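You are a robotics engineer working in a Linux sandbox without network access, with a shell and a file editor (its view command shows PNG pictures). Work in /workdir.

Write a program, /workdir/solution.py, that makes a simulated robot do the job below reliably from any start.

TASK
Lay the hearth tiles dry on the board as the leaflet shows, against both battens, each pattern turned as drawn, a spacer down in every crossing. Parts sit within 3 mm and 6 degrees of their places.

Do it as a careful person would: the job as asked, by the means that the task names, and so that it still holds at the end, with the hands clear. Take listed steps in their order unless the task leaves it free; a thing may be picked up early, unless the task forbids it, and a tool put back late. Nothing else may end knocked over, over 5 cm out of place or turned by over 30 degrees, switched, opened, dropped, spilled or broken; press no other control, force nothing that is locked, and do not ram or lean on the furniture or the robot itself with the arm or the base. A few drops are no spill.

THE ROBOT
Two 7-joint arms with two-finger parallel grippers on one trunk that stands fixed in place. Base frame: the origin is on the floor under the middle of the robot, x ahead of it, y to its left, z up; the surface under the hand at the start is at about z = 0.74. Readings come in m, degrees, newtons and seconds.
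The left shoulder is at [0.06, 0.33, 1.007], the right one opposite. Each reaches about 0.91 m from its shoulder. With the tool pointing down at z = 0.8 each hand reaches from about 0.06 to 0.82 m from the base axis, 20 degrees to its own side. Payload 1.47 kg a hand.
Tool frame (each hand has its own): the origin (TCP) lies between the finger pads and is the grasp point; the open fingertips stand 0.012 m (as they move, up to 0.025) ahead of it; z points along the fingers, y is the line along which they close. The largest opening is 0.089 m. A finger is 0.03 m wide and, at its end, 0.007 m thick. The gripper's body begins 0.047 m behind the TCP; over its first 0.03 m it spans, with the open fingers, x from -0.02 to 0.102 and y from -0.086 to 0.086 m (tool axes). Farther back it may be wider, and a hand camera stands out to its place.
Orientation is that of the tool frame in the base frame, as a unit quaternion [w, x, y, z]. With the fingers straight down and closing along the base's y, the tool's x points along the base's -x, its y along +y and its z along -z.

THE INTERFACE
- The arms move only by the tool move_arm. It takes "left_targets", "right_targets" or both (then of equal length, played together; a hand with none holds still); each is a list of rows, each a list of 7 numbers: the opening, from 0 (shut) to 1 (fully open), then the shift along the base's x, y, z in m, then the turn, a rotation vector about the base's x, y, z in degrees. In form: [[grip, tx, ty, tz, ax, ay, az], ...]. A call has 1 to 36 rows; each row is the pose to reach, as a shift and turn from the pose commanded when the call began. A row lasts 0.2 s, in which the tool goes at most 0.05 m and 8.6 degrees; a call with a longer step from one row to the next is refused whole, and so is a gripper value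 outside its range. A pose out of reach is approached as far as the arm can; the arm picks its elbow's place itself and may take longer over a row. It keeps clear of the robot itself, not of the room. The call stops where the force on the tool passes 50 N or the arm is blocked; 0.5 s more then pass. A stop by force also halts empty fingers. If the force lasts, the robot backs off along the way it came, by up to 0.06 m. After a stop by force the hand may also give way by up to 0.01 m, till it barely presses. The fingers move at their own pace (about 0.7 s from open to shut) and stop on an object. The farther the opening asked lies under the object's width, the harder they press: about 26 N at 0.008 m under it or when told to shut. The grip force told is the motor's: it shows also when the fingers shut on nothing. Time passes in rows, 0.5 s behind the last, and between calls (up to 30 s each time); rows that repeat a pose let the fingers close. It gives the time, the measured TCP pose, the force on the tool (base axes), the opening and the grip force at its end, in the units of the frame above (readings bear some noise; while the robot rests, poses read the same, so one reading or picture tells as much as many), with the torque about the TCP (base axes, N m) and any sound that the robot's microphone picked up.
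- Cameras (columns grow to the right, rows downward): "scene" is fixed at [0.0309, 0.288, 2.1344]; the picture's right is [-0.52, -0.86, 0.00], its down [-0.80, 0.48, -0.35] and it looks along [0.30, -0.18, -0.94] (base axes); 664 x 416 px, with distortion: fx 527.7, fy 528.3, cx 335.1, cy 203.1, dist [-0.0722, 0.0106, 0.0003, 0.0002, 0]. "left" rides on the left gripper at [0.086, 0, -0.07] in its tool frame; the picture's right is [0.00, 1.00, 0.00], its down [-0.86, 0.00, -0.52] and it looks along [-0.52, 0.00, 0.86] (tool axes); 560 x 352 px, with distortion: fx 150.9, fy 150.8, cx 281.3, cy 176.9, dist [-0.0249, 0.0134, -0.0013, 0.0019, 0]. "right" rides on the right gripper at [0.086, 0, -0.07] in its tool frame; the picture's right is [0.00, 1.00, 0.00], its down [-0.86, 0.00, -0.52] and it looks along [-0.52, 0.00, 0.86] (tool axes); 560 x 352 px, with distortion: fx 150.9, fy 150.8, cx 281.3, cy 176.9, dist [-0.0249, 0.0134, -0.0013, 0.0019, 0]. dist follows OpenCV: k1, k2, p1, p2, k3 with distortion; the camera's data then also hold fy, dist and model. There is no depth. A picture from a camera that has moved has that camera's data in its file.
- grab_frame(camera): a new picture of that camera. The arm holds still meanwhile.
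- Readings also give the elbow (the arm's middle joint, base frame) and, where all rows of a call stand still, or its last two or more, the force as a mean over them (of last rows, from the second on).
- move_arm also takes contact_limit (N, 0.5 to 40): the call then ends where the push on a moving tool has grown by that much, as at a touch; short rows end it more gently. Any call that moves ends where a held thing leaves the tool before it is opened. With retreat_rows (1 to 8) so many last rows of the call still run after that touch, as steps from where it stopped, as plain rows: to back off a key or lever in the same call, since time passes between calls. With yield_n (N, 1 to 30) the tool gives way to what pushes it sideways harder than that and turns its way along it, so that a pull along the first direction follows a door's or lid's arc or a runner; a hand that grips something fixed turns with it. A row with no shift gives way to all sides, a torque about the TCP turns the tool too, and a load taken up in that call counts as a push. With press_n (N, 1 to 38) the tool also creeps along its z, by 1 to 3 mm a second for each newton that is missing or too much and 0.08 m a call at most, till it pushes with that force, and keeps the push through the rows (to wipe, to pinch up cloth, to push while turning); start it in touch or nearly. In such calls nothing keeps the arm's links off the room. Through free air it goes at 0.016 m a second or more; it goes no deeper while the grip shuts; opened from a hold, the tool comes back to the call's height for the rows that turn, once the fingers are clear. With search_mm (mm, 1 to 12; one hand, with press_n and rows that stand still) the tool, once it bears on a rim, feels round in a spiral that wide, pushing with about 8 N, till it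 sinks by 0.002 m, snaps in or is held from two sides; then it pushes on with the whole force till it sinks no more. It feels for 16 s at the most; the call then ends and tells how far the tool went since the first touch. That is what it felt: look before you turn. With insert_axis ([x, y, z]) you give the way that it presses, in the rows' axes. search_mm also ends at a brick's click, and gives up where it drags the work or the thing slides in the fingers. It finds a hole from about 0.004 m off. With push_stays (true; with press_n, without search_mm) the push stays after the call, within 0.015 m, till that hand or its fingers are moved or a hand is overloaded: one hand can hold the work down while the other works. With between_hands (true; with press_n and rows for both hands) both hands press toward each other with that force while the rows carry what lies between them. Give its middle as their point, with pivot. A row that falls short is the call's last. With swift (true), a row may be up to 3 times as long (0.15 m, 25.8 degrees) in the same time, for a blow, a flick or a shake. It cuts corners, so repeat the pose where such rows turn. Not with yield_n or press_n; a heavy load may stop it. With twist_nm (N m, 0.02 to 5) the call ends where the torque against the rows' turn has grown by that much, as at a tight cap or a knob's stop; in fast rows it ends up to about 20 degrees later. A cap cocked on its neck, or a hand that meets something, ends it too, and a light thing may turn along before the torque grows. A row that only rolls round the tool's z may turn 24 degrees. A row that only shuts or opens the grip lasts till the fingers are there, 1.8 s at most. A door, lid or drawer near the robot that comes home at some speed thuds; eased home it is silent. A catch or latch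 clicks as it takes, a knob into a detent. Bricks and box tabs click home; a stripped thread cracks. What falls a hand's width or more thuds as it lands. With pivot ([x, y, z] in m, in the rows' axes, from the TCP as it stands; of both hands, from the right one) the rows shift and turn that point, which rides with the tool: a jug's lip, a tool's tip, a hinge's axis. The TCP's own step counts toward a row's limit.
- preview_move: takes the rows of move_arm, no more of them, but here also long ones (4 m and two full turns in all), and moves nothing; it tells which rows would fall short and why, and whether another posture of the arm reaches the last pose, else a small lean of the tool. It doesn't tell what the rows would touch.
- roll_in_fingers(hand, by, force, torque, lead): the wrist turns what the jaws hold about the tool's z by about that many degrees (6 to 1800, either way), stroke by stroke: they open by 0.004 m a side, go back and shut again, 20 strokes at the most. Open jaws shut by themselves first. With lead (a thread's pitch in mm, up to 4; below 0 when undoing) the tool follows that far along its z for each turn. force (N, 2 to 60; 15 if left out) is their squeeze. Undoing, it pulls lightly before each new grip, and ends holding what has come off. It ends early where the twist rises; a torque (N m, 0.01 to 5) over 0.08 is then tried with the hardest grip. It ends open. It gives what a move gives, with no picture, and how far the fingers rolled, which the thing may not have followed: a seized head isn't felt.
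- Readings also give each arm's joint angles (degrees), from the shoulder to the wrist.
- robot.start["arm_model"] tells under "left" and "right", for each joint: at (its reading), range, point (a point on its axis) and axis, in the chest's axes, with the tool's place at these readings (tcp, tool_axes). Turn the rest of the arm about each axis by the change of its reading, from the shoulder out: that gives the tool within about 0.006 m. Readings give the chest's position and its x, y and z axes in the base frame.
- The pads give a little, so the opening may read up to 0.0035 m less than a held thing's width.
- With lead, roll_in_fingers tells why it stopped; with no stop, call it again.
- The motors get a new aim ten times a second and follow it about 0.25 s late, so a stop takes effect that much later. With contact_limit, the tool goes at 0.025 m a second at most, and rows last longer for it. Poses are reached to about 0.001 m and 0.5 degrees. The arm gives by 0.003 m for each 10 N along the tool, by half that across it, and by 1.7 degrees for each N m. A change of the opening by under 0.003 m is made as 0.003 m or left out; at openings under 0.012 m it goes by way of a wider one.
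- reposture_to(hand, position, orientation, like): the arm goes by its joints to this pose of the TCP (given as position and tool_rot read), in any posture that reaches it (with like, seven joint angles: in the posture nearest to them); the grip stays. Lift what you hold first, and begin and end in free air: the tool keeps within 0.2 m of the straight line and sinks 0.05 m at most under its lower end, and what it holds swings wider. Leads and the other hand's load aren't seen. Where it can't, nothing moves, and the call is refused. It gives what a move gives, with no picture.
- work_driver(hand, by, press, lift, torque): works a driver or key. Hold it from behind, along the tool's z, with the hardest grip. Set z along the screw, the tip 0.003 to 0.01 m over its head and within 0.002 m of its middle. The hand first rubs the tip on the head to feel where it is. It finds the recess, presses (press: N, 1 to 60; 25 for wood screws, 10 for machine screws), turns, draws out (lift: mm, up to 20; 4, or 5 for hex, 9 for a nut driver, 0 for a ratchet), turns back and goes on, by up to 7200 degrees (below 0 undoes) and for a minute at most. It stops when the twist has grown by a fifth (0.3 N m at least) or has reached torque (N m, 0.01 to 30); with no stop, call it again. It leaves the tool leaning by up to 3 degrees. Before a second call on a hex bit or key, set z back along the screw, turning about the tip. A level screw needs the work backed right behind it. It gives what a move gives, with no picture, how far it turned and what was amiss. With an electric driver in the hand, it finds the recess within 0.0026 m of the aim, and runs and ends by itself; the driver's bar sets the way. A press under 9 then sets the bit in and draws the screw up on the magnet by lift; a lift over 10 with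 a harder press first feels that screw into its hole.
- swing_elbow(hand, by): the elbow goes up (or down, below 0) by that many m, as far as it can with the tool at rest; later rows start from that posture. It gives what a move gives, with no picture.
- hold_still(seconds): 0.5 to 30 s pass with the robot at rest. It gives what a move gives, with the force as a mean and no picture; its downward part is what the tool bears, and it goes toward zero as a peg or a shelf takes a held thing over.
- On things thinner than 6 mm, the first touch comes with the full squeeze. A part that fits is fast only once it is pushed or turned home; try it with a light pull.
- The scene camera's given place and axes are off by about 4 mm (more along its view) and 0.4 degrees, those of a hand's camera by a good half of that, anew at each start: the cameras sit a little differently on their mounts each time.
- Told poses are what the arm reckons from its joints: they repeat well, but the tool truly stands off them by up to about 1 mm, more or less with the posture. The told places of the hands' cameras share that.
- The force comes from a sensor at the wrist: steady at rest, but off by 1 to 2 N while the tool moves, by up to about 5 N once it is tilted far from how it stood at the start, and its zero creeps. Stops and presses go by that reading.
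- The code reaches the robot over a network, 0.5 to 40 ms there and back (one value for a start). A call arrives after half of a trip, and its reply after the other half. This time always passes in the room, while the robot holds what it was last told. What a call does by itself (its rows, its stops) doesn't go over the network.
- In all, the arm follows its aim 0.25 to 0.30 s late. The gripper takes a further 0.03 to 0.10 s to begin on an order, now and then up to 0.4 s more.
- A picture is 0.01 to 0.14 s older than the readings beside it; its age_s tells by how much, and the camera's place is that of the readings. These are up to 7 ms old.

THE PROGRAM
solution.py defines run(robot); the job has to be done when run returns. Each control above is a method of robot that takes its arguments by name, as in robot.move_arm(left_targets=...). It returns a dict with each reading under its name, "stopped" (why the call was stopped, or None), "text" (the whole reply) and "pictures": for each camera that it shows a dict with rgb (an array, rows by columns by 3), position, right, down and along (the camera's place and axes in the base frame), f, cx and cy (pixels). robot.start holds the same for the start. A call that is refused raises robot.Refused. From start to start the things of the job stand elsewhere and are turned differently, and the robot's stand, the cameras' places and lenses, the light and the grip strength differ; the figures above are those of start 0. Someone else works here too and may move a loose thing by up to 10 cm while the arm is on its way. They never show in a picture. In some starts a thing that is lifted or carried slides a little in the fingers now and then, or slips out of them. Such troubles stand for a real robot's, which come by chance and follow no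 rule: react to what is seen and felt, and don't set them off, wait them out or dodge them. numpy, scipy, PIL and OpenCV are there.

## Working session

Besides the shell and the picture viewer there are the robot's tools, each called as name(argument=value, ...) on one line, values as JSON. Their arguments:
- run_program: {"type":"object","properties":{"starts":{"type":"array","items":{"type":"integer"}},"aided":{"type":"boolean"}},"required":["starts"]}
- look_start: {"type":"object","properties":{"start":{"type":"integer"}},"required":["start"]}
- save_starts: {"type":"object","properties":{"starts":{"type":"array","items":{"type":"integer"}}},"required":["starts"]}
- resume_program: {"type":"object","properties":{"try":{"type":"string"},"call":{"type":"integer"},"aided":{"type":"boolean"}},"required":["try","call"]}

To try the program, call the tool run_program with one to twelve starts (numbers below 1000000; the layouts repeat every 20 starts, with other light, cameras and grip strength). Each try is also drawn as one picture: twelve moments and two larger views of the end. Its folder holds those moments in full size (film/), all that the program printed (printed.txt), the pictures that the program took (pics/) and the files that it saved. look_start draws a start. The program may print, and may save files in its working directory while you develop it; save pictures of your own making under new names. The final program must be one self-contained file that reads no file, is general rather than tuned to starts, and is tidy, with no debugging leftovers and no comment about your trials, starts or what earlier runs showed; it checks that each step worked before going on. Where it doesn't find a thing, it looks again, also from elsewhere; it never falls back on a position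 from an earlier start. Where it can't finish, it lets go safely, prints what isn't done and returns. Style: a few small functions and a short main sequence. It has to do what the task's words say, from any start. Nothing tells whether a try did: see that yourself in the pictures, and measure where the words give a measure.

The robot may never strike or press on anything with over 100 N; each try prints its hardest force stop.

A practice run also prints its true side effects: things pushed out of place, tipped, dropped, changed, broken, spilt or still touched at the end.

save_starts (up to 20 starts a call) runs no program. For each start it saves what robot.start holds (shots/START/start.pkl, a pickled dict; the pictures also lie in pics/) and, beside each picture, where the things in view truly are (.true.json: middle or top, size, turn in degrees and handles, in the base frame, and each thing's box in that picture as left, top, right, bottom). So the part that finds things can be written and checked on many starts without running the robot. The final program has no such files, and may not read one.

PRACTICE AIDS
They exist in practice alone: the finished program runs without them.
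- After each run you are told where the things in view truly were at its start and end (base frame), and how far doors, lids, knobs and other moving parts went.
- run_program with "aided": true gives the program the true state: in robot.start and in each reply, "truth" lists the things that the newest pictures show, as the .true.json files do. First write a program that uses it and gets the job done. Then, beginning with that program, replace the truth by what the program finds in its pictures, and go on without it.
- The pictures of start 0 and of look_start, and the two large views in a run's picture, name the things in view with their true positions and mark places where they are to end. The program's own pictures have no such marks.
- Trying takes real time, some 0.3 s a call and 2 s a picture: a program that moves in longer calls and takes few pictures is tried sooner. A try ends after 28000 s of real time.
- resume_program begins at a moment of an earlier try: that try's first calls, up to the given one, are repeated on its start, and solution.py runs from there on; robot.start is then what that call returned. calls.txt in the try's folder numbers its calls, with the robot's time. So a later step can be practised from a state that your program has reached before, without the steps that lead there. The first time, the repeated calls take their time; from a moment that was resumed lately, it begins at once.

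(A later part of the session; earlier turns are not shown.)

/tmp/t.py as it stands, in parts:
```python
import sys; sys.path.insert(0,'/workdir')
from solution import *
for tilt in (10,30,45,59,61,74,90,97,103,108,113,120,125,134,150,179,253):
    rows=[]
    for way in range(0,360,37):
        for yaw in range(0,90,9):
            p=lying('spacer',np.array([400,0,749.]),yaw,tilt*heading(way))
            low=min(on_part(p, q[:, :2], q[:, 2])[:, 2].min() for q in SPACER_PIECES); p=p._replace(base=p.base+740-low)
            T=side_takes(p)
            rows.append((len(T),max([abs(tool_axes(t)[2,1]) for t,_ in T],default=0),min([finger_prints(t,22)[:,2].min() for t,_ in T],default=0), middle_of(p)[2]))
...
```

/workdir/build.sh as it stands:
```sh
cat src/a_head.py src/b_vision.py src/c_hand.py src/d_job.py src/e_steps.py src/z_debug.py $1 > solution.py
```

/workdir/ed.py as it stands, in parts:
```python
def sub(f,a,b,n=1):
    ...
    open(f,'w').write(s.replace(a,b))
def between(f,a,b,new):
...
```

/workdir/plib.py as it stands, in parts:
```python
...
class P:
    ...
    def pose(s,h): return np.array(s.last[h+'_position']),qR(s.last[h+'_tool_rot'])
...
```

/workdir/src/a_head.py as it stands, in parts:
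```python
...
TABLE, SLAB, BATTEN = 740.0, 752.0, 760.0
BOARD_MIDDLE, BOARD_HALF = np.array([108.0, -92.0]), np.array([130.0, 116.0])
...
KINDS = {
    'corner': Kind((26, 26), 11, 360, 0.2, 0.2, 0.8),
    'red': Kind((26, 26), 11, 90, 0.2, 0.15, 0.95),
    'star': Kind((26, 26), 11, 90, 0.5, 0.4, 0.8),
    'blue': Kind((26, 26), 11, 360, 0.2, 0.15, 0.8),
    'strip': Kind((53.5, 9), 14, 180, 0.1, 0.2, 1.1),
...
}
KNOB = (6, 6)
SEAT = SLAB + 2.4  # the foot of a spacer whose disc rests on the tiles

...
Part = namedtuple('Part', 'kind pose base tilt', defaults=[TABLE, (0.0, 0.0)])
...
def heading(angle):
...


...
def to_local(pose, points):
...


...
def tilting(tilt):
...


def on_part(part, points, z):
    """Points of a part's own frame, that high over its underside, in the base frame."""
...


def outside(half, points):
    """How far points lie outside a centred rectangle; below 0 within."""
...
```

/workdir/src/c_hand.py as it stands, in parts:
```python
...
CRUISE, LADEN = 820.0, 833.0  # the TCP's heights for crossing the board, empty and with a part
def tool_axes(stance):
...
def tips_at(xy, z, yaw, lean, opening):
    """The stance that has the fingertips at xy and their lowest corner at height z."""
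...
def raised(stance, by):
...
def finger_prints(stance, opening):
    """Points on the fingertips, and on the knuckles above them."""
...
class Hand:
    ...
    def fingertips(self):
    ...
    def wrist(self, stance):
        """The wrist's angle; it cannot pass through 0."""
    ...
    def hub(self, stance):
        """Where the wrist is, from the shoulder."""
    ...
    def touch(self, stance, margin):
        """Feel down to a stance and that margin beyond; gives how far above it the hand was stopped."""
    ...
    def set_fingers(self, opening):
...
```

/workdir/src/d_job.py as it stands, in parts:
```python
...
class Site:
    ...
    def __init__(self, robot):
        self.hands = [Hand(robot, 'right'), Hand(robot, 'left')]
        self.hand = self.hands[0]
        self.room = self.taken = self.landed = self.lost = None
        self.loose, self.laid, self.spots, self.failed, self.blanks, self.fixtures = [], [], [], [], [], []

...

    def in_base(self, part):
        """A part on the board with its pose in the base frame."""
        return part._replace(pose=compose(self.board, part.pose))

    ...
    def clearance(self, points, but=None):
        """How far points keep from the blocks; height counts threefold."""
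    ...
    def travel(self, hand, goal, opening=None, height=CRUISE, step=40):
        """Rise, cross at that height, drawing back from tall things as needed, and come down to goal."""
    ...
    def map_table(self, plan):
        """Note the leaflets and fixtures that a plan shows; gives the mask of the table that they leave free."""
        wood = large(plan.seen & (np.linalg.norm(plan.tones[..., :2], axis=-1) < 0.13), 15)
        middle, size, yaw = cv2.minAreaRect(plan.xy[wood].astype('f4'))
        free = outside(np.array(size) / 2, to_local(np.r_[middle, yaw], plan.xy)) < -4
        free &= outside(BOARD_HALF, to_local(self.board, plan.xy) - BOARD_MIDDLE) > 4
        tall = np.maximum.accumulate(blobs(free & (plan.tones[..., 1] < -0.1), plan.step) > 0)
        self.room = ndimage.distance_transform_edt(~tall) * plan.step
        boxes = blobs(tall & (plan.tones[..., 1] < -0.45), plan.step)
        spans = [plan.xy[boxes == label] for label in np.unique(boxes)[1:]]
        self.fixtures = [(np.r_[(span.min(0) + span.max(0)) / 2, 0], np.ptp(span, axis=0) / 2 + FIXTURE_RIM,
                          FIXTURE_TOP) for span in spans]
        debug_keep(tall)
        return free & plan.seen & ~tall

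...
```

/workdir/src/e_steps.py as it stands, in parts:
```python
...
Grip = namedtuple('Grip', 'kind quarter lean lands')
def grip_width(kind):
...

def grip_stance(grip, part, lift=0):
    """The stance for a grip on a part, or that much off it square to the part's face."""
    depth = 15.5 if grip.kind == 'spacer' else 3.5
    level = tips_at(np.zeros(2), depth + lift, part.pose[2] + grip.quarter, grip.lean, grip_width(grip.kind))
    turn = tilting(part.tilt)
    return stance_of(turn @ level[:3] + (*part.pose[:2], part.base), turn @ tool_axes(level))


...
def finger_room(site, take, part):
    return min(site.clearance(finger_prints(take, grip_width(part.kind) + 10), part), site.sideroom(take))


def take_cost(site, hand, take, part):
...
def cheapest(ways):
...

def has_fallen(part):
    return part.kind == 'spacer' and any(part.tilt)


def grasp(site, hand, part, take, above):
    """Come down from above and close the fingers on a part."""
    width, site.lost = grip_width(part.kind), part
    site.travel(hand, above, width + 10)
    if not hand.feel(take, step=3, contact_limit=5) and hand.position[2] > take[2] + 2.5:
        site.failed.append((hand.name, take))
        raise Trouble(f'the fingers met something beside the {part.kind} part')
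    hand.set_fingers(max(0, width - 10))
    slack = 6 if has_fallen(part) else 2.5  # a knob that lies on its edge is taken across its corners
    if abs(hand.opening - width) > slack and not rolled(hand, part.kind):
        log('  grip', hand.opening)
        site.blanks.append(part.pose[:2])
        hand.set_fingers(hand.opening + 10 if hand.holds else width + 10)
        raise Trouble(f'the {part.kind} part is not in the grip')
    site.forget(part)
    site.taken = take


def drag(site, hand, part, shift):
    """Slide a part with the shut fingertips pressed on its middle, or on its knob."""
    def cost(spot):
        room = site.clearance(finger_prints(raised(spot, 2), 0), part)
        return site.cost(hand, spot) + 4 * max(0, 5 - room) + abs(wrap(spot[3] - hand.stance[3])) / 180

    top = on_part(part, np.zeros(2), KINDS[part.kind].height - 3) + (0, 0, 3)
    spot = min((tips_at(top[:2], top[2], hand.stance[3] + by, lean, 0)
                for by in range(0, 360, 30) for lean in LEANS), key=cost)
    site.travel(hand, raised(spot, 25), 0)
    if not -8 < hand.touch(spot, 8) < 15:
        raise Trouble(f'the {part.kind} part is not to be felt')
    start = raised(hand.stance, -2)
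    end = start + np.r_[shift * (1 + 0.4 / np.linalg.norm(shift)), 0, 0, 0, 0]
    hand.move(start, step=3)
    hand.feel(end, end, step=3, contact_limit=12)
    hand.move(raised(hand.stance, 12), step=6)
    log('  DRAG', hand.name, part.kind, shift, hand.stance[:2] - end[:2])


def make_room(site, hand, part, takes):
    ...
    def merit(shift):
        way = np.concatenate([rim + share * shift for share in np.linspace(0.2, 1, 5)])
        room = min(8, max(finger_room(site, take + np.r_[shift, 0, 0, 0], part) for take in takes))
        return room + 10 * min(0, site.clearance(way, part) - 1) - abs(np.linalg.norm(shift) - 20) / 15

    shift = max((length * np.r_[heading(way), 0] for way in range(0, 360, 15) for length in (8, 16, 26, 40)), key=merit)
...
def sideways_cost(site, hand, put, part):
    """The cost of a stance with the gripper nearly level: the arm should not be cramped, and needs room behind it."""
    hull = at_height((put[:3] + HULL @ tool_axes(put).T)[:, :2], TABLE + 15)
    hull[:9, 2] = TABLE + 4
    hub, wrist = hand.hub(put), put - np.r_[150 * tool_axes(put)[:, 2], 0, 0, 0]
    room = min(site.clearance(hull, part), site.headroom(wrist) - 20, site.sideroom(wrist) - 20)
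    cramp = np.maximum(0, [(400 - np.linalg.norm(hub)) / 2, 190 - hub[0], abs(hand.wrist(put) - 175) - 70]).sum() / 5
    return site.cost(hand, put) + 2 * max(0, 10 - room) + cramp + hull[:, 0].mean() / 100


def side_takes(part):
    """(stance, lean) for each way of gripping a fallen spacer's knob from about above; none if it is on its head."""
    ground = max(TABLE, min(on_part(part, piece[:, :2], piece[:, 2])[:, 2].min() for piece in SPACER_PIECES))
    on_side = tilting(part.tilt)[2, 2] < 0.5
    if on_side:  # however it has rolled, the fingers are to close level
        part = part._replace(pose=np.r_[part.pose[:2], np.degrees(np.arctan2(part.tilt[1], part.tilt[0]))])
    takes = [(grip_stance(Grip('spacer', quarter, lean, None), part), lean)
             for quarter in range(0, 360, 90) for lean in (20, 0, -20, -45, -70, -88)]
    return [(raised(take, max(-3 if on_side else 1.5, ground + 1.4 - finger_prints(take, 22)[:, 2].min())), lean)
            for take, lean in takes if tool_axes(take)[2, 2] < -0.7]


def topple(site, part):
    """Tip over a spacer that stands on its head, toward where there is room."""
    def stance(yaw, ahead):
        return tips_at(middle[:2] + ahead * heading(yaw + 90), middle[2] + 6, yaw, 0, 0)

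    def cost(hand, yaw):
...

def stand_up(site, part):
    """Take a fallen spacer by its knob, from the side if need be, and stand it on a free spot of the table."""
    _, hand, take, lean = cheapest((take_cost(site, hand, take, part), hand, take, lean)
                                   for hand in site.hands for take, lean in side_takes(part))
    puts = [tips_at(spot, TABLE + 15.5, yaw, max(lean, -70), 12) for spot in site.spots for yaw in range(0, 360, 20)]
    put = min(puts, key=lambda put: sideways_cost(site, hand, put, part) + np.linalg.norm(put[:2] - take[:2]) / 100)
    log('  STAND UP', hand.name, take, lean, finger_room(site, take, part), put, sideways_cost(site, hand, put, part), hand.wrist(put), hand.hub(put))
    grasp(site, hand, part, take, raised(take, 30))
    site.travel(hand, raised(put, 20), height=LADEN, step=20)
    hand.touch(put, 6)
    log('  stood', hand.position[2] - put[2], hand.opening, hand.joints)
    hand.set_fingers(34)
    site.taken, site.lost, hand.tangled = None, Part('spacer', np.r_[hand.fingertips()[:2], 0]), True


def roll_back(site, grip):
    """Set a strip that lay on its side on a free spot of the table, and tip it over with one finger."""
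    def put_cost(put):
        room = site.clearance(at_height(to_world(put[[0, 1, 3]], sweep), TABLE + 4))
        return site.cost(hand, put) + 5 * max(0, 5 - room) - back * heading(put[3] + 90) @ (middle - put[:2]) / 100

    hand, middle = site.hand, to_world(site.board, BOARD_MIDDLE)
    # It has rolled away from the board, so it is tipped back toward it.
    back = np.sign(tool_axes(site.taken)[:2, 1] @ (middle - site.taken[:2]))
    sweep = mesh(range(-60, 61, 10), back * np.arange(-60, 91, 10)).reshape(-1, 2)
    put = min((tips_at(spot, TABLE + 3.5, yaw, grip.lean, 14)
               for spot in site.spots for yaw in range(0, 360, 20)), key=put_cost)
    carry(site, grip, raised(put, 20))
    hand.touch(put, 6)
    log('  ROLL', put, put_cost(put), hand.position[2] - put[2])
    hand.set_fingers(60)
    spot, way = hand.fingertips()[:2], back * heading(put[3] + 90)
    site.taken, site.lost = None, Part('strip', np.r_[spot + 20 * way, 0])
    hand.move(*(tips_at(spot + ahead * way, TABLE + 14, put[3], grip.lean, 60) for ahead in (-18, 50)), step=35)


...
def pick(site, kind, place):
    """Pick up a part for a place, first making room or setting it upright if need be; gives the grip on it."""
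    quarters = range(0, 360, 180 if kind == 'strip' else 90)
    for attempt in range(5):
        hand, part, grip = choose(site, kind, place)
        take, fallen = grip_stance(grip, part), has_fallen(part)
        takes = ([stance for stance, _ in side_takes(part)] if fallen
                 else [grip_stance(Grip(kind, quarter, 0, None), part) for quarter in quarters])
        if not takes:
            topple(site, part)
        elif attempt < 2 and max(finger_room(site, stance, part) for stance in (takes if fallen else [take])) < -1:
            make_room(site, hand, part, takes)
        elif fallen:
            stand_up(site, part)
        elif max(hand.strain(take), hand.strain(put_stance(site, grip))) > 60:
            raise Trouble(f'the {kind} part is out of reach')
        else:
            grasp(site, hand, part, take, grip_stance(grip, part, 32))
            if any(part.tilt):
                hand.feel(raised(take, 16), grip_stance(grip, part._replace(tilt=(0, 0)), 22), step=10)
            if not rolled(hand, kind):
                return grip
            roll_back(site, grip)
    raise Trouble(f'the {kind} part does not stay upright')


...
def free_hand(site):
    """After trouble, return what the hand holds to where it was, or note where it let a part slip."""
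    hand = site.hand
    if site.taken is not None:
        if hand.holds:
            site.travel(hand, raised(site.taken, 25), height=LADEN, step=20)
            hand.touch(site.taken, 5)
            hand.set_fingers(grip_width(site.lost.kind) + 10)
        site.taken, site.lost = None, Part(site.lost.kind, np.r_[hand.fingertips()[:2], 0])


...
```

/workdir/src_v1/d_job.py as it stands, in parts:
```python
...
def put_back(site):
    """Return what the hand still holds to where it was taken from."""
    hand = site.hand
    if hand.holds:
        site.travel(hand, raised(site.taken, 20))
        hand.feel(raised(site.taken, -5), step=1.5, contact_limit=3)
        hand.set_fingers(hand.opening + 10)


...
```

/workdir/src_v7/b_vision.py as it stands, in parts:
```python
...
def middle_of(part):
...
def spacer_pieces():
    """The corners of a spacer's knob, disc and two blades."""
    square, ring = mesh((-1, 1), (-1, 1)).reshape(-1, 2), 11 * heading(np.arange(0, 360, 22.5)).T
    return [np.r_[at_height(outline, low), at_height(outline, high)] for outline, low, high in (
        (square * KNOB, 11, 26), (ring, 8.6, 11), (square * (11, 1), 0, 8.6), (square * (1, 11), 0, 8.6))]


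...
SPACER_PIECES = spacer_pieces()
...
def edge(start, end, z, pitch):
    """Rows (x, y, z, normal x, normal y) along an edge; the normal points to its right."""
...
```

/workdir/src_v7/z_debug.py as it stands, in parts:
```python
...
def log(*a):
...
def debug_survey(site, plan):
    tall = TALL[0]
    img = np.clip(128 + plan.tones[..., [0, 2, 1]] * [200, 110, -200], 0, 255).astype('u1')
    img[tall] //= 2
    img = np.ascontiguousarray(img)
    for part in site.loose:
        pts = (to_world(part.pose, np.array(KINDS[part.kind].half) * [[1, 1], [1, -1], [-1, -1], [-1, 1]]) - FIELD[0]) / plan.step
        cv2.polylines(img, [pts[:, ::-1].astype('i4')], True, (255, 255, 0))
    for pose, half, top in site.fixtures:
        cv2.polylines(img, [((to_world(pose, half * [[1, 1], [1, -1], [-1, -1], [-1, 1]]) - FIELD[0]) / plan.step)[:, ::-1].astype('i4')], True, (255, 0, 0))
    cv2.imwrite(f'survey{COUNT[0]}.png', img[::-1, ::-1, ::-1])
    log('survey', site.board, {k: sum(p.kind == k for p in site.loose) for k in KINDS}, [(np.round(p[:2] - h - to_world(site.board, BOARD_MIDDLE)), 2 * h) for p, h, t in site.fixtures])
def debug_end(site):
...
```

```bash
cd /workdir && cut -c1-220 runs/060_start93/log.txt | grep -v UNFOLD | head -90
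```

```text
[14]   find_board [0.53, 0.71, 0.24, 0.78]
[14] survey [557.01 147.49 270.  ] {'corner': 2, 'red': 2, 'star': 0, 'blue': 0, 'strip': 2, 'spacer': 6} [(array([-49., 455.]), array([188., 260.]))]
[14] spacer [ 53.6 -53.6   0. ]
[20]   lies [(0.08, [377.0, -100.0, 752.0], 307, 177)] []
[20]   choice right 79.81 [375.51 -99.97 724.16 103.88   1.5  177.72] -10.59
[20]   TOPPLE right 100 7.82
[32]   lies [(0.09, [353.0, -104.0, 753.0], 94, 185)] []
[32]   choice right 79.30 [ 350.78 -103.89  725.32  102.35    0.34  175.51] -6.57
[32]   TOPPLE right 140 27.12
[41]   lies [(0.09, [336.0, -117.0, 754.0], 84, 184)] []
[41]   choice right 60.60 [ 335.   -118.36  726.19 -175.3     3.09  177.45] -1.15
[41]   TOPPLE right 180 4.27
[50]   lies [(0.09, [338.0, -139.0, 753.0], 163, 182)] []
[50]   choice right 67.27 [ 337.5  -140.05  725.17 -175.83    0.44  177.62] -2.44
[50]   TOPPLE right 160 0.00
[59]   lies [(0.09, [332.0, -158.0, 753.0], 17, 179)] []
[59]   choice right 73.66 [ 331.68 -158.72  725.12  -69.54    0.51 -179.45] -3.59
[59]   TOPPLE right 120 0.00
[61] TROUBLE the spacer part does not stay upright
[72]   lies [(0.1, [311.0, -170.0, 752.0], 340, 178)] []
[72]   choice right 54.92 [ 310.66 -170.04  723.91  106.68    0.53  178.42] 0.16
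[72]   TOPPLE right 80 9.94
[85]   lies [(0.1, [291.0, -168.0, 751.0], 313, 177)] []
[85]   choice right 80.74 [ 289.22 -167.41  722.91  127.68    2.2   177.61] -5.22
[85]   TOPPLE right 80 19.19
[98]   lies [(0.1, [270.0, -164.0, 751.0], 318, 176)] []
[98]   choice right 79.48 [ 267.89 -164.29  723.26 -143.35    2.87 -177.65] -4.68
[98]   TOPPLE right 0 16.21
[108]   lies [(0.09, [270.0, -143.0, 753.0], -21, 180)] []
[108]   choice right 44.91 [ 270.09 -142.68  724.55 -137.65   -0.23 -179.62] 3.32
[108]   TOPPLE right 80 4.06
[122]   lies [(0.1, [249.0, -138.0, 752.0], 32, 184)] []
[122]   choice right 76.43 [ 247.35 -138.1   723.6   127.17    2.92  177.32] -4.13
[122]   TOPPLE right 80 13.22
[124] TROUBLE the spacer part does not stay upright
[131]   lies [(0.1, [228.0, -135.0, 752.0], 29, 183)] []
[131]   choice right 56.41 [ 226.33 -135.01  724.49  125.2     2.24  178.  ] -0.01
[131]   TOPPLE right 0 5.06
[141]   lies [(0.09, [228.0, -114.0, 753.0], 210, 179)] []
[141]   choice right 45.50 [ 228.57 -113.27  724.58 -136.48   -0.84 -179.34] 3.10
[141]   TOPPLE right 0 3.80
[150]   lies [(0.09, [228.0, -92.0, 752.0], 37, 182)] []
[150]   choice right 76.70 [ 228.55  -91.5   724.48 -135.75   -1.36 -178.81] -4.17
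[150]   TOPPLE right 0 4.83
[159]   lies [(0.09, [229.0, -71.0, 752.0], 18, 181)] []
[159]   choice right 49.65 [228.73 -70.12 724.13 -46.72  -0.66 178.96] 1.41
[159]   TOPPLE right 0 7.87
[168]   lies [(0.08, [229.0, -49.0, 752.0], 199, 178)] []
[168]   choice left 49.84 [229.28 -47.99 724.34  44.72   1.68 178.94] 1.19
[168]   TOPPLE right 100 6.09
[171] TROUBLE the spacer part does not stay upright
[178]   lies [(0.1, [213.0, -53.0, 753.0], 79, 180)] []
[178]   choice left 42.34 [212.65 -52.78 725.15 143.62   0.24 179.62] 5.64
[178]   TOPPLE right 0 0.00
[188]   lies [(0.1, [215.0, -31.0, 753.0], 48, 179)] []
[188]   choice left 45.57 [214.67 -31.89 724.53 135.77  -0.93 179.11] 2.56
[188]   TOPPLE right 0 4.31
[197]   lies [(0.09, [215.0, -10.0, 753.0], 14, 181)] []
[197]   choice left 41.60 [ 215.49   -9.36  724.7  -136.     -0.76 -179.56] 3.78
[197]   TOPPLE right 0 2.77
[206]   lies [(0.1, [215.0, 12.0, 753.0], 195, 178)] []
[206]   choice left 40.72 [215.58  12.34 725.29  44.65   1.46 179.15] 4.47
[206]   TOPPLE right 20 0.00
[208] SOUND ['heard: thud, thud, thud']
[215]   lies [(0.83, [242.0, 33.0, 754.0], 20, 2)] []
[221]   lies [(0.95, [301.0, 7.0, 749.0], 74, 89)] []
[227]   lies [(0.84, [299.0, 6.0, 748.0], -13, 169)] []
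[233]   lies [(0.46, [229.0, 134.0, 752.0], 103, 1)] []
[239]   lies [(0.28, [229.0, 133.0, 753.0], 8, 1)] []
[245]   lies [(0.55, [256.0, -91.0, 752.0], 336, 157)] []
[251]   lies [(0.69, [256.0, -92.0, 752.0], 2, 1)] []
[251] TROUBLE the spacer part is not to be seen where it was
[273]   find_board [0.24]
[273] survey [557.1  148.2  270.08] {'corner': 2, 'red': 2, 'star': 0, 'blue': 0, 'strip': 2, 'spacer': 5} [(array([-51., 452.]), array([188., 262.]))]
[275]   choice left 2.23 [299.27   5.12 781.    63.57  -0.    -0.  ] 23.84
[281]   crossing [-0.3  0.3] 0.10
[285]   insert 0 (0, 0) 1.30
[291]   SEATED [-0.2 -0.4] 0.00 0.50 -0.20
[291] spacer [108.8 -53.6   0. ]
[294]   choice left 2.85 [ 242.57   32.48  781.   -161.45   -0.     -0.  ] 48.15
[301]   crossing [-0.3  0.3] 0.13
[305]   insert 0 (0, 0) 9.80
[359]   OPEN red [-0.5  0.5] 
[361]   OPEN red [1.3 0.5] 
[366]   DRAG left red [ 0.  -1.3] [0.15 0.17]
[368]   OPEN blue [-0.  -0.7] 
[373]   DRAG left blue [-0.7 -0. ] [ 0.13 -0.15]
[375]   OPEN blue [ 0.1 -0.7] 
[380]   DRAG left blue [-0.7 -0.1] [ 0.1  -0.09]
[380] TROUBLE the spacer does not go into its crossing
```

```bash
cd /workdir && cut -c1-220 runs/060_start93/log.txt | grep -v UNFOLD | tail -n +91; grep -n "LAID" runs/059_start93/log.txt | cut -c1-120; grep -h "insert" runs/0{4[0-7],58}*/log.txt | awk '{print $3, ($NF<6?"in":"no")}' | sort -n | uniq -c | head -40
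```

```text
[387]   lies [(0.09, [243.0, 33.0, 752.0], 17, 1)] []
[387]   choice left 2.84 [242.63  32.72 780.08 107.48  -0.    -0.  ] 45.40
[393]   crossing [-0.  -0.3] 0.10
[397]   insert 0 (0, 0) 8.60
[399]   insert 1 (0.8, 0) -0.50
[405]   SEATED [1.6 0.2] 6.00 0.54 -0.10
[405] spacer [164.  -53.6   0. ]
[409]   choice right 2.67 [256.38 -92.46 781.     0.59  -0.    -0.  ] 22.01
[415]   board right [-2.17 -0.19 -0.3 ] 1.00 58
[415]   crossing [0.6 0.6] 0.12
[419]   insert 0 (0, 0) 0.70
[425]   SEATED [ 0.4 -1. ] 4.80 0.47 -0.40
14:[116]   LAID [-0.4 -0.4] 0.00 0.17 
17:[143]   LAID [ 0.2 -0.4] 0.00 0.39 
22:[172]   LAID [ 0.8 -0.4] 0.00 0.39 
25:[197]   LAID [0.8 0.2] 0.00 0.20 
32:[236]   LAID [ 0.2 -1. ] 0.00 0.09 
35:[263]   LAID [ 0.2 -0.4] 0.00 0.23 
38:[292]   LAID [ 1.4 -0.4] 0.00 0.23 
40:[299]   LAID [-0.  -0.2] 0.00 0.22 
48:[338]   LAID [2.  0.2] 0.00 0.13 
50:[345]   LAID [-0.  -0.2] 0.00 0.12 
    128 0 in
     97 0 no
     21 1 in
      1 1 no
     19 2 in
     11 3 in
     11 4 in
      1 5 in
      6 6 in
      1 7 in
      2 8 in
      1 9 in
      1 11 in
      3 12 in
      1 18 in
      1 21 in
```

```bash
cd /workdir && cat > /tmp/e4.py <<'EOF'
from ed import *
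between(E,'def side_takes(part):','def stand_up(','''def side_takes(part):
    """(stance, lean) for each way of gripping a fallen spacer from about above; it is put down at that lean."""
    middle = middle_of(part)
    if on_head(part):
        return [(tips_at(middle[:2], middle[2] - 1, yaw, 0, DISC), -55) for yaw in range(0, 360, 20)]
    ground = max(TABLE, min(on_part(part, piece[:, :2], piece[:, 2])[:, 2].min() for piece in SPACER_PIECES))
    on_side = tilting(part.tilt)[2, 2] < 0.6
    if on_side:  # however it has rolled, the fingers are to close level
        part = part._replace(pose=np.r_[part.pose[:2], np.degrees(np.arctan2(part.tilt[1], part.tilt[0]))])
    takes = [(grip_stance(Grip('spacer', quarter, lean, None), part), max(lean, -70))
             for quarter in range(0, 360, 90) for lean in (20, 0, -20, -45, -70, -88)]
    return [(raised(take, max(-3 if on_side else 1.5, ground + 1.4 - finger_prints(take, 22)[:, 2].min())), lean)
            for take, lean in takes if tool_axes(take)[2, 2] < -0.68]


''')
between(E,'def stand_up(','def roll_back(','''def stand_up(site, part):
    """Stand a fallen spacer on a free spot of the table; one that was on its head comes to lie on its side there."""
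    _, hand, take, lean = cheapest((take_cost(site, hand, take, part), hand, take, lean)
                                   for hand in site.hands for take, lean in side_takes(part))
    puts = [tips_at(spot, TABLE + 15.5, yaw, lean, 12) for spot in site.spots for yaw in range(0, 360, 20)]
    put = min(puts, key=lambda put: sideways_cost(site, hand, put, part) + np.linalg.norm(put[:2] - take[:2]) / 100)
    log('  STAND UP', hand.name, take, lean, finger_room(site, take, part), put, sideways_cost(site, hand, put, part), hand.wrist(put), hand.hub(put))
    grasp(site, hand, part, take, raised(take, 30))
    site.travel(hand, raised(put, 20), height=LADEN, step=20)
    hand.touch(put, 13)
    log('  stood', hand.position[2] - put[2], hand.opening, hand.joints)
    hand.set_fingers(36)
    site.taken, site.lost, hand.tangled = None, Part('spacer', np.r_[hand.fingertips()[:2], 0]), True


''')
sub(E,'''        if not takes:
            topple(site, part)
        elif attempt < 2 and max(finger_room''','''        if attempt < 2 and max(finger_room''')
sub(E,'''def has_fallen(part):
    return part.kind == 'spacer' and any(part.tilt)


''','')
sub(E,'''def grip_stance(grip, part, lift=0):''','''def has_fallen(part):
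    return part.kind == 'spacer' and any(part.tilt)


def on_head(part):
    return tilting(part.tilt)[2, 2] < -0.7


def take_width(part):
    return DISC if on_head(part) else grip_width(part.kind)


def grip_stance(grip, part, lift=0):''')
sub(E,'finger_prints(take, grip_width(part.kind) + 10), part)','finger_prints(take, take_width(part) + 10), part)')
sub(E,'width, site.lost = grip_width(part.kind), part','width, site.lost = take_width(part), part')
sub(E,'hand.set_fingers(grip_width(site.lost.kind) + 10)','hand.set_fingers(hand.opening + 10)')
sub(E,'''    top = on_part(part, np.zeros(2), KINDS[part.kind].height - 3) + (0, 0, 3)
''','''    top = on_part(part, np.zeros(2), 3 if on_head(part) else KINDS[part.kind].height - 3) + (0, 0, 3)
''')
sub(A,"KNOB = (6, 6)\n","KNOB, DISC = (6, 6), 22  # a spacer's knob, as half sizes, and the width of its disc\n")
sub(B,"11 * heading(np.arange(0, 360, 22.5)).T","DISC / 2 * heading(np.arange(0, 360, 22.5)).T")
# the table's edge
sub(D,'''        free = outside(np.array(size) / 2, to_local(np.r_[middle, yaw], plan.xy)) < -4
        free &= outside(BOARD_HALF, to_local(self.board, plan.xy) - BOARD_MIDDLE) > 4
''','''        self.table = np.r_[middle, yaw], np.array(size) / 2
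        free = (self.to_edge(plan.xy) > 4) & (outside(BOARD_HALF, to_local(self.board, plan.xy) - BOARD_MIDDLE) > 4)
''')
sub(D,'self.room = self.taken = self.landed = self.lost = None','self.table = self.room = self.taken = self.landed = self.lost = None')
sub(D,'''    def in_base(self, part):''','''    def to_edge(self, points):
        """How far points keep from the table's edge."""
        return -outside(self.table[1], to_local(self.table[0], points))

    def in_base(self, part):''')
sub(E,'''        return room + 10 * min(0, site.clearance(way, part) - 1) - abs(np.linalg.norm(shift) - 20) / 15
''','''        risk = 10 * max(0, 1 - site.clearance(way, part)) + max(0, 25 - site.to_edge((rim + shift)[:, :2]).min())
        return room - risk - abs(np.linalg.norm(shift) - 20) / 15
''')
sub(E,'''    return site.cost(hand, put) + 2 * max(0, 10 - room) + cramp + hull[:, 0].mean() / 100
''','''    brink = max(0, 100 - site.to_edge(put[:2])) / 5
    return site.cost(hand, put) + 2 * max(0, 10 - room) + cramp + brink + hull[:, 0].mean() / 100
''')
sub('src/z_debug.py',"    log('survey', site.board,","    log('  table', site.table, site.to_edge(np.array([[300., 0]])), min(site.to_edge(p.pose[:2]) for p in site.loose) if site.loose else 0)\n    log('survey', site.board,")
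EOF
PYTHONPATH=. python /tmp/e4.py; sh build.sh; sed -i 's/(10,30,45,59,61,74,90,97,103,108,113,120,125,134,150,179,253)/(10,30,45,53,54,61,74,90,97,108,120,125,134,134.4,134.5,150,179,253)/' /tmp/t.py; python /tmp/t.py | cut -c1-90;  sh build.sh src/x_res2.py
```

```text
10 [ 14.     0.12 753.74 754.28] [ 15.     0.17 754.55 754.72] [(20, np.float64(784.8)), (
30 [ 12.     0.35 747.51 755.5 ] [ 14.     0.5  751.26 756.78] [(0, np.float64(782.4)), (-
45 [  9.     0.5  742.62 755.19] [ 12.     0.71 748.29 757.  ] [(0, np.float64(778.1)), (-
53 [  5.     0.   745.77 754.6 ] [  8.     0.72 754.37 756.64] [(-20, np.float64(782.9)), 
54 [  5.     0.   747.46 754.51] [  5.     0.   749.53 756.58] [(-20, np.float64(778.4)), 
61 [  5.     0.   744.5  753.72] [  5.     0.   746.74 755.96] [(-20, np.float64(775.2)), 
74 [  3.     0.   745.02 751.79] [  3.     0.   747.44 754.2 ] [(-45, np.float64(776.3)), 
90 [  3.    0.  741.4 750.8] [  3.     0.   741.4  751.05] [(-45, np.float64(769.6)), (-70
97 [  2.     0.   741.4  750.47] [  2.     0.   741.4  750.67] [(-70, np.float64(770.4)), 
108 [  2.     0.   741.4  749.84] [  2.     0.   741.4  752.09] [(-70, np.float64(770.3)),
120 [  1.    0.  741.4 751.7] [  1.     0.   741.4  753.85] [(-70, np.float64(770.5))]
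125 [  1.     0.   741.4  752.37] [  1.     0.   741.4  754.41] [(-70, np.float64(770.4))]
134 [  1.     0.   741.4  753.35] [  1.     0.   741.4  755.13] [(-70, np.float64(769.5))]
134.4 [  1.     0.   741.4  753.38] [  1.     0.   741.4  755.16] [(-70, np.float64(769.5)
134.5 [ 18.     0.   752.39 753.39] [ 18.     0.   754.16 755.16] [(-55, np.float64(778.5)
150 [ 18.     0.   753.26 754.26] [ 18.    0.  754.5 755.5] [(-55, np.float64(779.0)), (-5
179 [ 18.    0.  752.1 753.1] [ 18.     0.   752.15 753.15] [(-55, np.float64(777.1)), (-5
253 [  2.     0.   741.4  749.92] [  2.     0.   741.4  751.92] [(-70, np.float64(770.4)),
```

```bash
cd /workdir && sed -i 's/brink = max(0, 100 - site.to_edge/brink = max(0, 80 - site.to_edge/' src/e_steps.py && sh build.sh src/x_res2.py
```

```text
(no output)
```

resume_program(try="059_start93", call=481)

```text
start 93: the program ran to its end; ended at 1174 s after 123 calls; force stops 0; side effects: none; picture: runs/061_start93/film.png
truly, at the start (base frame, m): tile layout board middle [0.465, 0.04, 0.75], turned -90.0 degrees; black and red corner tile middle [0.453, 0.302, 0.745], turned -94.0 degrees; plain red tile middle [0.367, 0.231, 0.745], turned -4.0 degrees; plain red tile middle [0.352, -0.23, 0.745], turned 47.0 degrees; black and red corner tile middle [0.378, -0.14, 0.745], turned 11.0 degrees; beige star tile middle [0.571, -0.249, 0.745], turned 72.0 degrees; blue half rosette tile middle [0.581, 0.218, 0.745], turned -73.0 degrees; blue half rosette tile middle [0.453, -0.141, 0.745], turned -176.0 degrees; beige star tile middle [0.428, 0.399, 0.745], turned -153.0 degrees; black and red corner tile middle [0.472, 0.219, 0.745], turned -91.0 degrees; plain red tile middle [0.63, 0.332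, 0.745], turned 21.0 degrees; plain red tile middle [0.464, -0.237, 0.745], turned -34.0 degrees; black and red corner tile middle [0.55, -0.168, 0.745], turned -163.0 degrees; green tile spacer middle [0.273, 0.161, 0.753], turned -79.0 degrees; green tile spacer middle [0.302, 0.076, 0.753], turned -114.0 degrees; green tile spacer middle [0.3, 0.006, 0.753], turned 153.0 degrees
truly, at the end (base frame, m): tile layout board middle [0.465, 0.04, 0.75], turned -90.0 degrees; black and red corner tile middle [0.453, 0.302, 0.745], turned -94.0 degrees; plain red tile middle [0.531, 0.067, 0.758], turned 0.0 degrees; plain red tile middle [0.282, -0.258, 0.745], turned 47.0 degrees; black and red corner tile middle [0.378, -0.14, 0.745], turned 11.0 degrees; beige star tile middle [0.476, -0.044, 0.758], turned 90.0 degrees; blue half rosette tile middle [0.476, 0.067, 0.758], turned -90.0 degrees; blue half rosette tile middle [0.476, 0.012, 0.758], turned 90.0 degrees; beige star tile middle [0.476, 0.122, 0.758], turned 180.0 degrees; black and red corner tile middle [0.531, 0.122, 0.758], turned -90.0 degrees; plain red tile middle [0.63, 0.332, 0.745], turned 21.0 degrees; plain red tile middle [0.531, 0.012, 0.758], turned 0.0 degrees; black and red corner tile middle [0.531, -0.043, 0.758], turned -180.0 degrees; green tile spacer middle [0.273, 0.161, 0.753], turned -79.0 degrees; green tile spacer middle [0.503, 0.095, 0.768], turned -180.0 degrees; green tile spacer middle [0.504, 0.039, 0.768], turned 180.0 degrees
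```

```bash
cd /workdir && cut -c1-220 runs/061_start93/log.txt | grep -v UNFOLD | head -60
```

```text
[14]   find_board [0.5, 0.7, 0.26, 0.78]
[14]   table (array([555., 195.,  90.]), array([523., 337.])) [82.] 14.00
[14] survey [556.86 148.34 270.04] {'corner': 2, 'red': 2, 'star': 0, 'blue': 0, 'strip': 2, 'spacer': 6} [(array([-49., 452.]), array([188., 262.]))]
[14] spacer [ 53.6 -53.6   0. ]
[20]   lies [(0.08, [377.0, -100.0, 753.0], -3, 182)] []
[20]   choice right 80.30 [ 376.83  -99.47  724.62 -166.25   -0.25 -178.3 ] -21.55
[20]   STAND UP right [ 376.91 -100.3   776.56    0.      0.      0.  ] -55 0.49 [ 546.37 -184.57  779.96  260.    -55.      0.  ] 16.42 116.65 [451.24 -53.83 -85.37]
[28]   stood -13.06 22.10 [12.6, 31.5, -15.3, 122.6, 84.5, 62.2, -148.2]
[37]   lies [(0.08, [551.0, -167.0, 749.0], 172, 107)] []
[37]   choice left 70.73 [ 544.94 -137.19  739.62   15.08   -2.89  107.19] -57.10
[37]   STAND UP right [ 553.02 -144.78  769.89  -94.97   19.13    0.  ] -70 4.20 [ 545.84 -187.6   775.5   260.    -70.      0.  ] 19.39 116.34 [ 445.53  -86.18 -147.02]
[42]   stood 3.40 12.00 [-23.6, 37.6, 17.3, 120.6, 76.9, 62.2, -153.7]
[51]   lies [(0.09, [547.0, -172.0, 752.0], 76, 2)] []
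[51]   choice right 4.39 [ 546.96 -172.23  780.21   75.73   -0.     -0.  ] 45.78
[59]   crossing [ 0.6 -0.3] 0.11
[64]   insert 0 (0, 0) 11.40
[66]   insert 1 (0.8, 0) 2.60
[72]   SEATED [0.4 0.2] 6.00 0.47 -0.40
[72] spacer [108.8 -53.6   0. ]
[77]   choice left 2.10 [299.39   4.89 781.    63.74  -0.    -0.  ] 22.59
[83]   crossing [-0.6  0. ] 0.12
[87]   insert 0 (0, 0) 0.60
[93]   SEATED [ 0.4 -0.4] 6.00 0.51 -0.50
[93] spacer [164.  -53.6   0. ]
[98]   choice right 2.67 [256.19 -91.77 781.     0.79  -0.    -0.  ] 22.20
[105]   crossing [-0.   0.3] 0.14
[109]   insert 0 (0, 0) 10.10
[111]   insert 1 (0.8, 0) 1.00
[117]   SEATED [-0.2 -1. ] 1.20 0.48 -0.50
```

```bash
cd /workdir && sh build.sh src/x_spin.py
```

```text
(no output)
```

run_program(starts=[85,93,89,86])

```text
start 85: the program ran to its end; ended at 1192 s after 630 calls; force stops 0; side effects: none; picture: runs/062_start85/film.png
truly, at the start (base frame, m): tile layout board middle [0.486, -0.124, 0.75], turned -89.0 degrees; black and red corner tile middle [0.501, 0.237, 0.745], turned -178.0 degrees; plain red tile middle [0.324, 0.033, 0.745], turned -2.0 degrees; plain red tile middle [0.385, -0.38, 0.745], turned 70.0 degrees; black and red corner tile middle [0.372, -0.3, 0.745], turned 2.0 degrees; beige star tile middle [0.567, -0.402, 0.745], turned 19.0 degrees; blue half rosette tile middle [0.59, 0.064, 0.745], turned 43.0 degrees; blue half rosette tile middle [0.47, -0.302, 0.745], turned -2.0 degrees; beige star tile middle [0.378, 0.193, 0.745], turned -63.0 degrees; black and red corner tile middle [0.478, 0.132, 0.745], turned 62.0 degrees; plain red tile middle [0.71, 0.124, 0.745], turned -1.0 degrees; plain red tile middle [0.474, -0.406, 0.745], turned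 29.0 degrees; black and red corner tile middle [0.582, -0.315, 0.745], turned -97.0 degrees; green tile spacer middle [0.336, -0.062, 0.753], turned -99.0 degrees; green tile spacer middle [0.269, -0.125, 0.753], turned -116.0 degrees; green tile spacer middle [0.254, 0.037, 0.753], turned 5.0 degrees
truly, at the end (base frame, m): tile layout board middle [0.486, -0.124, 0.75], turned -89.0 degrees; black and red corner tile middle [0.501, 0.237, 0.745], turned -178.0 degrees; plain red tile middle [0.551, -0.095, 0.758], turned 1.0 degrees; plain red tile middle [0.385, -0.38, 0.745], turned 70.0 degrees; black and red corner tile middle [0.553, -0.206, 0.758], turned -179.0 degrees; beige star tile middle [0.497, -0.208, 0.758], turned 91.0 degrees; blue half rosette tile middle [0.496, -0.152, 0.758], turned 91.0 degrees; blue half rosette tile middle [0.496, -0.096, 0.758], turned -89.0 degrees; beige star tile middle [0.495, -0.042, 0.758], turned -89.0 degrees; black and red corner tile middle [0.55, -0.041, 0.758], turned -89.0 degrees; plain red tile middle [0.71, 0.124, 0.745], turned -1.0 degrees; plain red tile middle [0.552, -0.15, 0.758], turned 91.0 degrees; black and red corner tile middle [0.582, -0.315, 0.745], turned -97.0 degrees; green tile spacer middle [0.449, -0.286, 0.753], turned -93.0 degrees; green tile spacer middle [0.232, -0.109, 0.753], turned -139.0 degrees; green tile spacer middle [0.254, 0.037, 0.753], turned 5.0 degrees

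start 93: the program ran to its end; ended at 1257 s after 659 calls; force stops 0; side effects: none; picture: runs/062_start93/film.png
truly, at the start (base frame, m): tile layout board middle [0.465, 0.04, 0.75], turned -90.0 degrees; black and red corner tile middle [0.453, 0.302, 0.745], turned -94.0 degrees; plain red tile middle [0.367, 0.231, 0.745], turned -4.0 degrees; plain red tile middle [0.352, -0.23, 0.745], turned 47.0 degrees; black and red corner tile middle [0.378, -0.14, 0.745], turned 11.0 degrees; beige star tile middle [0.571, -0.249, 0.745], turned 72.0 degrees; blue half rosette tile middle [0.581, 0.218, 0.745], turned -73.0 degrees; blue half rosette tile middle [0.453, -0.141, 0.745], turned -176.0 degrees; beige star tile middle [0.428, 0.399, 0.745], turned -153.0 degrees; black and red corner tile middle [0.472, 0.219, 0.745], turned -91.0 degrees; plain red tile middle [0.63, 0.332, 0.745], turned 21.0 degrees; plain red tile middle [0.464, -0.237, 0.745], turned -34.0 degrees; black and red corner tile middle [0.55, -0.168, 0.745], turned -163.0 degrees; green tile spacer middle [0.273, 0.161, 0.753], turned -79.0 degrees; green tile spacer middle [0.302, 0.076, 0.753], turned -114.0 degrees; green tile spacer middle [0.3, 0.006, 0.753], turned 153.0 degrees
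truly, at the end (base frame, m): tile layout board middle [0.465, 0.04, 0.75], turned -90.0 degrees; black and red corner tile middle [0.453, 0.302, 0.745], turned -94.0 degrees; plain red tile middle [0.531, 0.067, 0.758], turned 0.0 degrees; plain red tile middle [0.352, -0.23, 0.745], turned 47.0 degrees; black and red corner tile middle [0.378, -0.14, 0.745], turned 11.0 degrees; beige star tile middle [0.476, -0.044, 0.758], turned 90.0 degrees; blue half rosette tile middle [0.475, 0.066, 0.758], turned -90.0 degrees; blue half rosette tile middle [0.476, 0.012, 0.758], turned 90.0 degrees; beige star tile middle [0.476, 0.122, 0.758], turned -180.0 degrees; black and red corner tile middle [0.531, 0.122, 0.758], turned -90.0 degrees; plain red tile middle [0.63, 0.332, 0.745], turned 21.0 degrees; plain red tile middle [0.531, 0.013, 0.758], turned 0.0 degrees; black and red corner tile middle [0.531, -0.042, 0.758], turned -180.0 degrees; green tile spacer middle [0.273, 0.161, 0.753], turned -79.0 degrees; green tile spacer middle [0.322, 0.221, 0.749], turned -57.0 degrees; green tile spacer middle [0.3, 0.006, 0.753], turned 153.0 degrees

start 89: the program ran to its end; ended at 1476 s after 714 calls; force stops 0; side effects: none; picture: runs/062_start89/film.png
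truly, at the start (base frame, m): tile layout board middle [0.464, 0.09, 0.75], turned -86.0 degrees; black and red corner tile middle [0.484, 0.352, 0.745], turned -88.0 degrees; plain red tile middle [0.34, 0.304, 0.745], turned -32.0 degrees; plain red tile middle [0.383, -0.185, 0.745], turned 3.0 degrees; black and red corner tile middle [0.363, -0.094, 0.745], turned -79.0 degrees; beige star tile middle [0.606, -0.186, 0.745], turned 27.0 degrees; blue half rosette tile middle [0.584, 0.302, 0.745], turned -88.0 degrees; blue half rosette tile middle [0.481, -0.105, 0.745], turned -88.0 degrees; beige star tile middle [0.374, 0.44, 0.745], turned 25.0 degrees; black and red corner tile middle [0.44, 0.275, 0.745], turned -90.0 degrees; plain red tile middle [0.71, 0.346, 0.745], turned -12.0 degrees; plain red tile middle [0.513, -0.187, 0.745], turned -112.0 degrees; black and red corner tile middle [0.594, -0.096, 0.745], turned -4.0 degrees; green tile spacer middle [0.308, 0.206, 0.753], turned 4.0 degrees; green tile spacer middle [0.265, 0.198, 0.753], turned -89.0 degrees; green tile spacer middle [0.282, 0.028, 0.753], turned -147.0 degrees
truly, at the end (base frame, m): tile layout board middle [0.525, 0.102, 0.75], turned -86.0 degrees; black and red corner tile middle [0.484, 0.352, 0.745], turned -88.0 degrees; plain red tile middle [0.589, 0.133, 0.758], turned -86.0 degrees; plain red tile middle [0.383, -0.185, 0.745], turned 3.0 degrees; black and red corner tile middle [0.595, 0.023, 0.758], turned -176.0 degrees; beige star tile middle [0.541, 0.02, 0.758], turned 94.0 degrees; blue half rosette tile middle [0.537, 0.075, 0.758], turned 94.0 degrees; blue half rosette tile middle [0.535, 0.129, 0.758], turned -86.0 degrees; beige star tile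 middle [0.531, 0.183, 0.758], turned 4.0 degrees; black and red corner tile middle [0.586, 0.188, 0.758], turned -86.0 degrees; plain red tile middle [0.71, 0.346, 0.745], turned -12.0 degrees; plain red tile middle [0.593, 0.078, 0.758], turned -86.0 degrees; black and red corner tile middle [0.594, -0.096, 0.745], turned -4.0 degrees; green tile spacer middle [0.304, 0.065, 0.749], turned -132.0 degrees; green tile spacer middle [0.265, 0.198, 0.753], turned -89.0 degrees; green tile spacer middle [0.282, 0.028, 0.753], turned -147.0 degrees

start 86: the program ran to its end; ended at 1659 s after 847 calls; force stops 0; side effects: none; picture: runs/062_start86/film.png
truly, at the start (base frame, m): tile layout board middle [0.481, 0.037, 0.75], turned -95.0 degrees; black and red corner tile middle [0.493, 0.328, 0.745], turned 85.0 degrees; plain red tile middle [0.38, 0.293, 0.745], turned -95.0 degrees; plain red tile middle [0.352, -0.249, 0.745], turned -116.0 degrees; black and red corner tile middle [0.318, -0.158, 0.745], turned -154.0 degrees; beige star tile middle [0.597, -0.247, 0.745], turned -179.0 degrees; blue half rosette tile middle [0.538, 0.226, 0.745], turned -86.0 degrees; blue half rosette tile middle [0.43, -0.155, 0.745], turned 5.0 degrees; beige star tile middle [0.356, 0.393, 0.745], turned -5.0 degrees; black and red corner tile middle [0.467, 0.249, 0.745], turned -94.0 degrees; plain red tile middle [0.625, 0.255, 0.745], turned 114.0 degrees; plain red tile middle [0.505, -0.255, 0.745], turned -96.0 degrees; black and red corner tile middle [0.535, -0.172, 0.745], turned 4.0 degrees; green tile spacer middle [0.245, 0.181, 0.753], turned -79.0 degrees; green tile spacer middle [0.291, 0.157, 0.753], turned -6.0 degrees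; green tile spacer middle [0.32, 0.071, 0.753], turned -18.0 degrees
truly, at the end (base frame, m): tile layout board middle [0.481, 0.037, 0.75], turned -95.0 degrees; black and red corner tile middle [0.493, 0.328, 0.745], turned 85.0 degrees; plain red tile middle [0.38, 0.293, 0.745], turned -95.0 degrees; plain red tile middle [0.352, -0.249, 0.745], turned -116.0 degrees; black and red corner tile middle [0.318, -0.158, 0.745], turned -154.0 degrees; beige star tile middle [0.484, -0.047, 0.758], turned 175.0 degrees; blue half rosette tile middle [0.494, 0.062, 0.758], turned -95.0 degrees; blue half rosette tile middle [0.489, 0.007, 0.758], turned 85.0 degrees; beige star tile middle [0.499, 0.117, 0.758], turned -5.0 degrees; black and red corner tile middle [0.554, 0.112, 0.758], turned -95.0 degrees; plain red tile middle [0.549, 0.056, 0.758], turned 85.0 degrees; plain red tile middle [0.544, 0.002, 0.758], turned -95.0 degrees; black and red corner tile middle [0.539, -0.052, 0.758], turned 175.0 degrees; green tile spacer middle [0.245, 0.181, 0.753], turned -79.0 degrees; green tile spacer middle [0.291, 0.157, 0.753], turned -6.0 degrees; green tile spacer middle [0.399, 0.198, 0.75], turned -87.0 degrees
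Stopped, as the fingers met something beside the spacer part. Not done: spacer, spacer, spacer, corner, red, red, corner, spacer, spacer, spacer, strip, strip, the last check.
```

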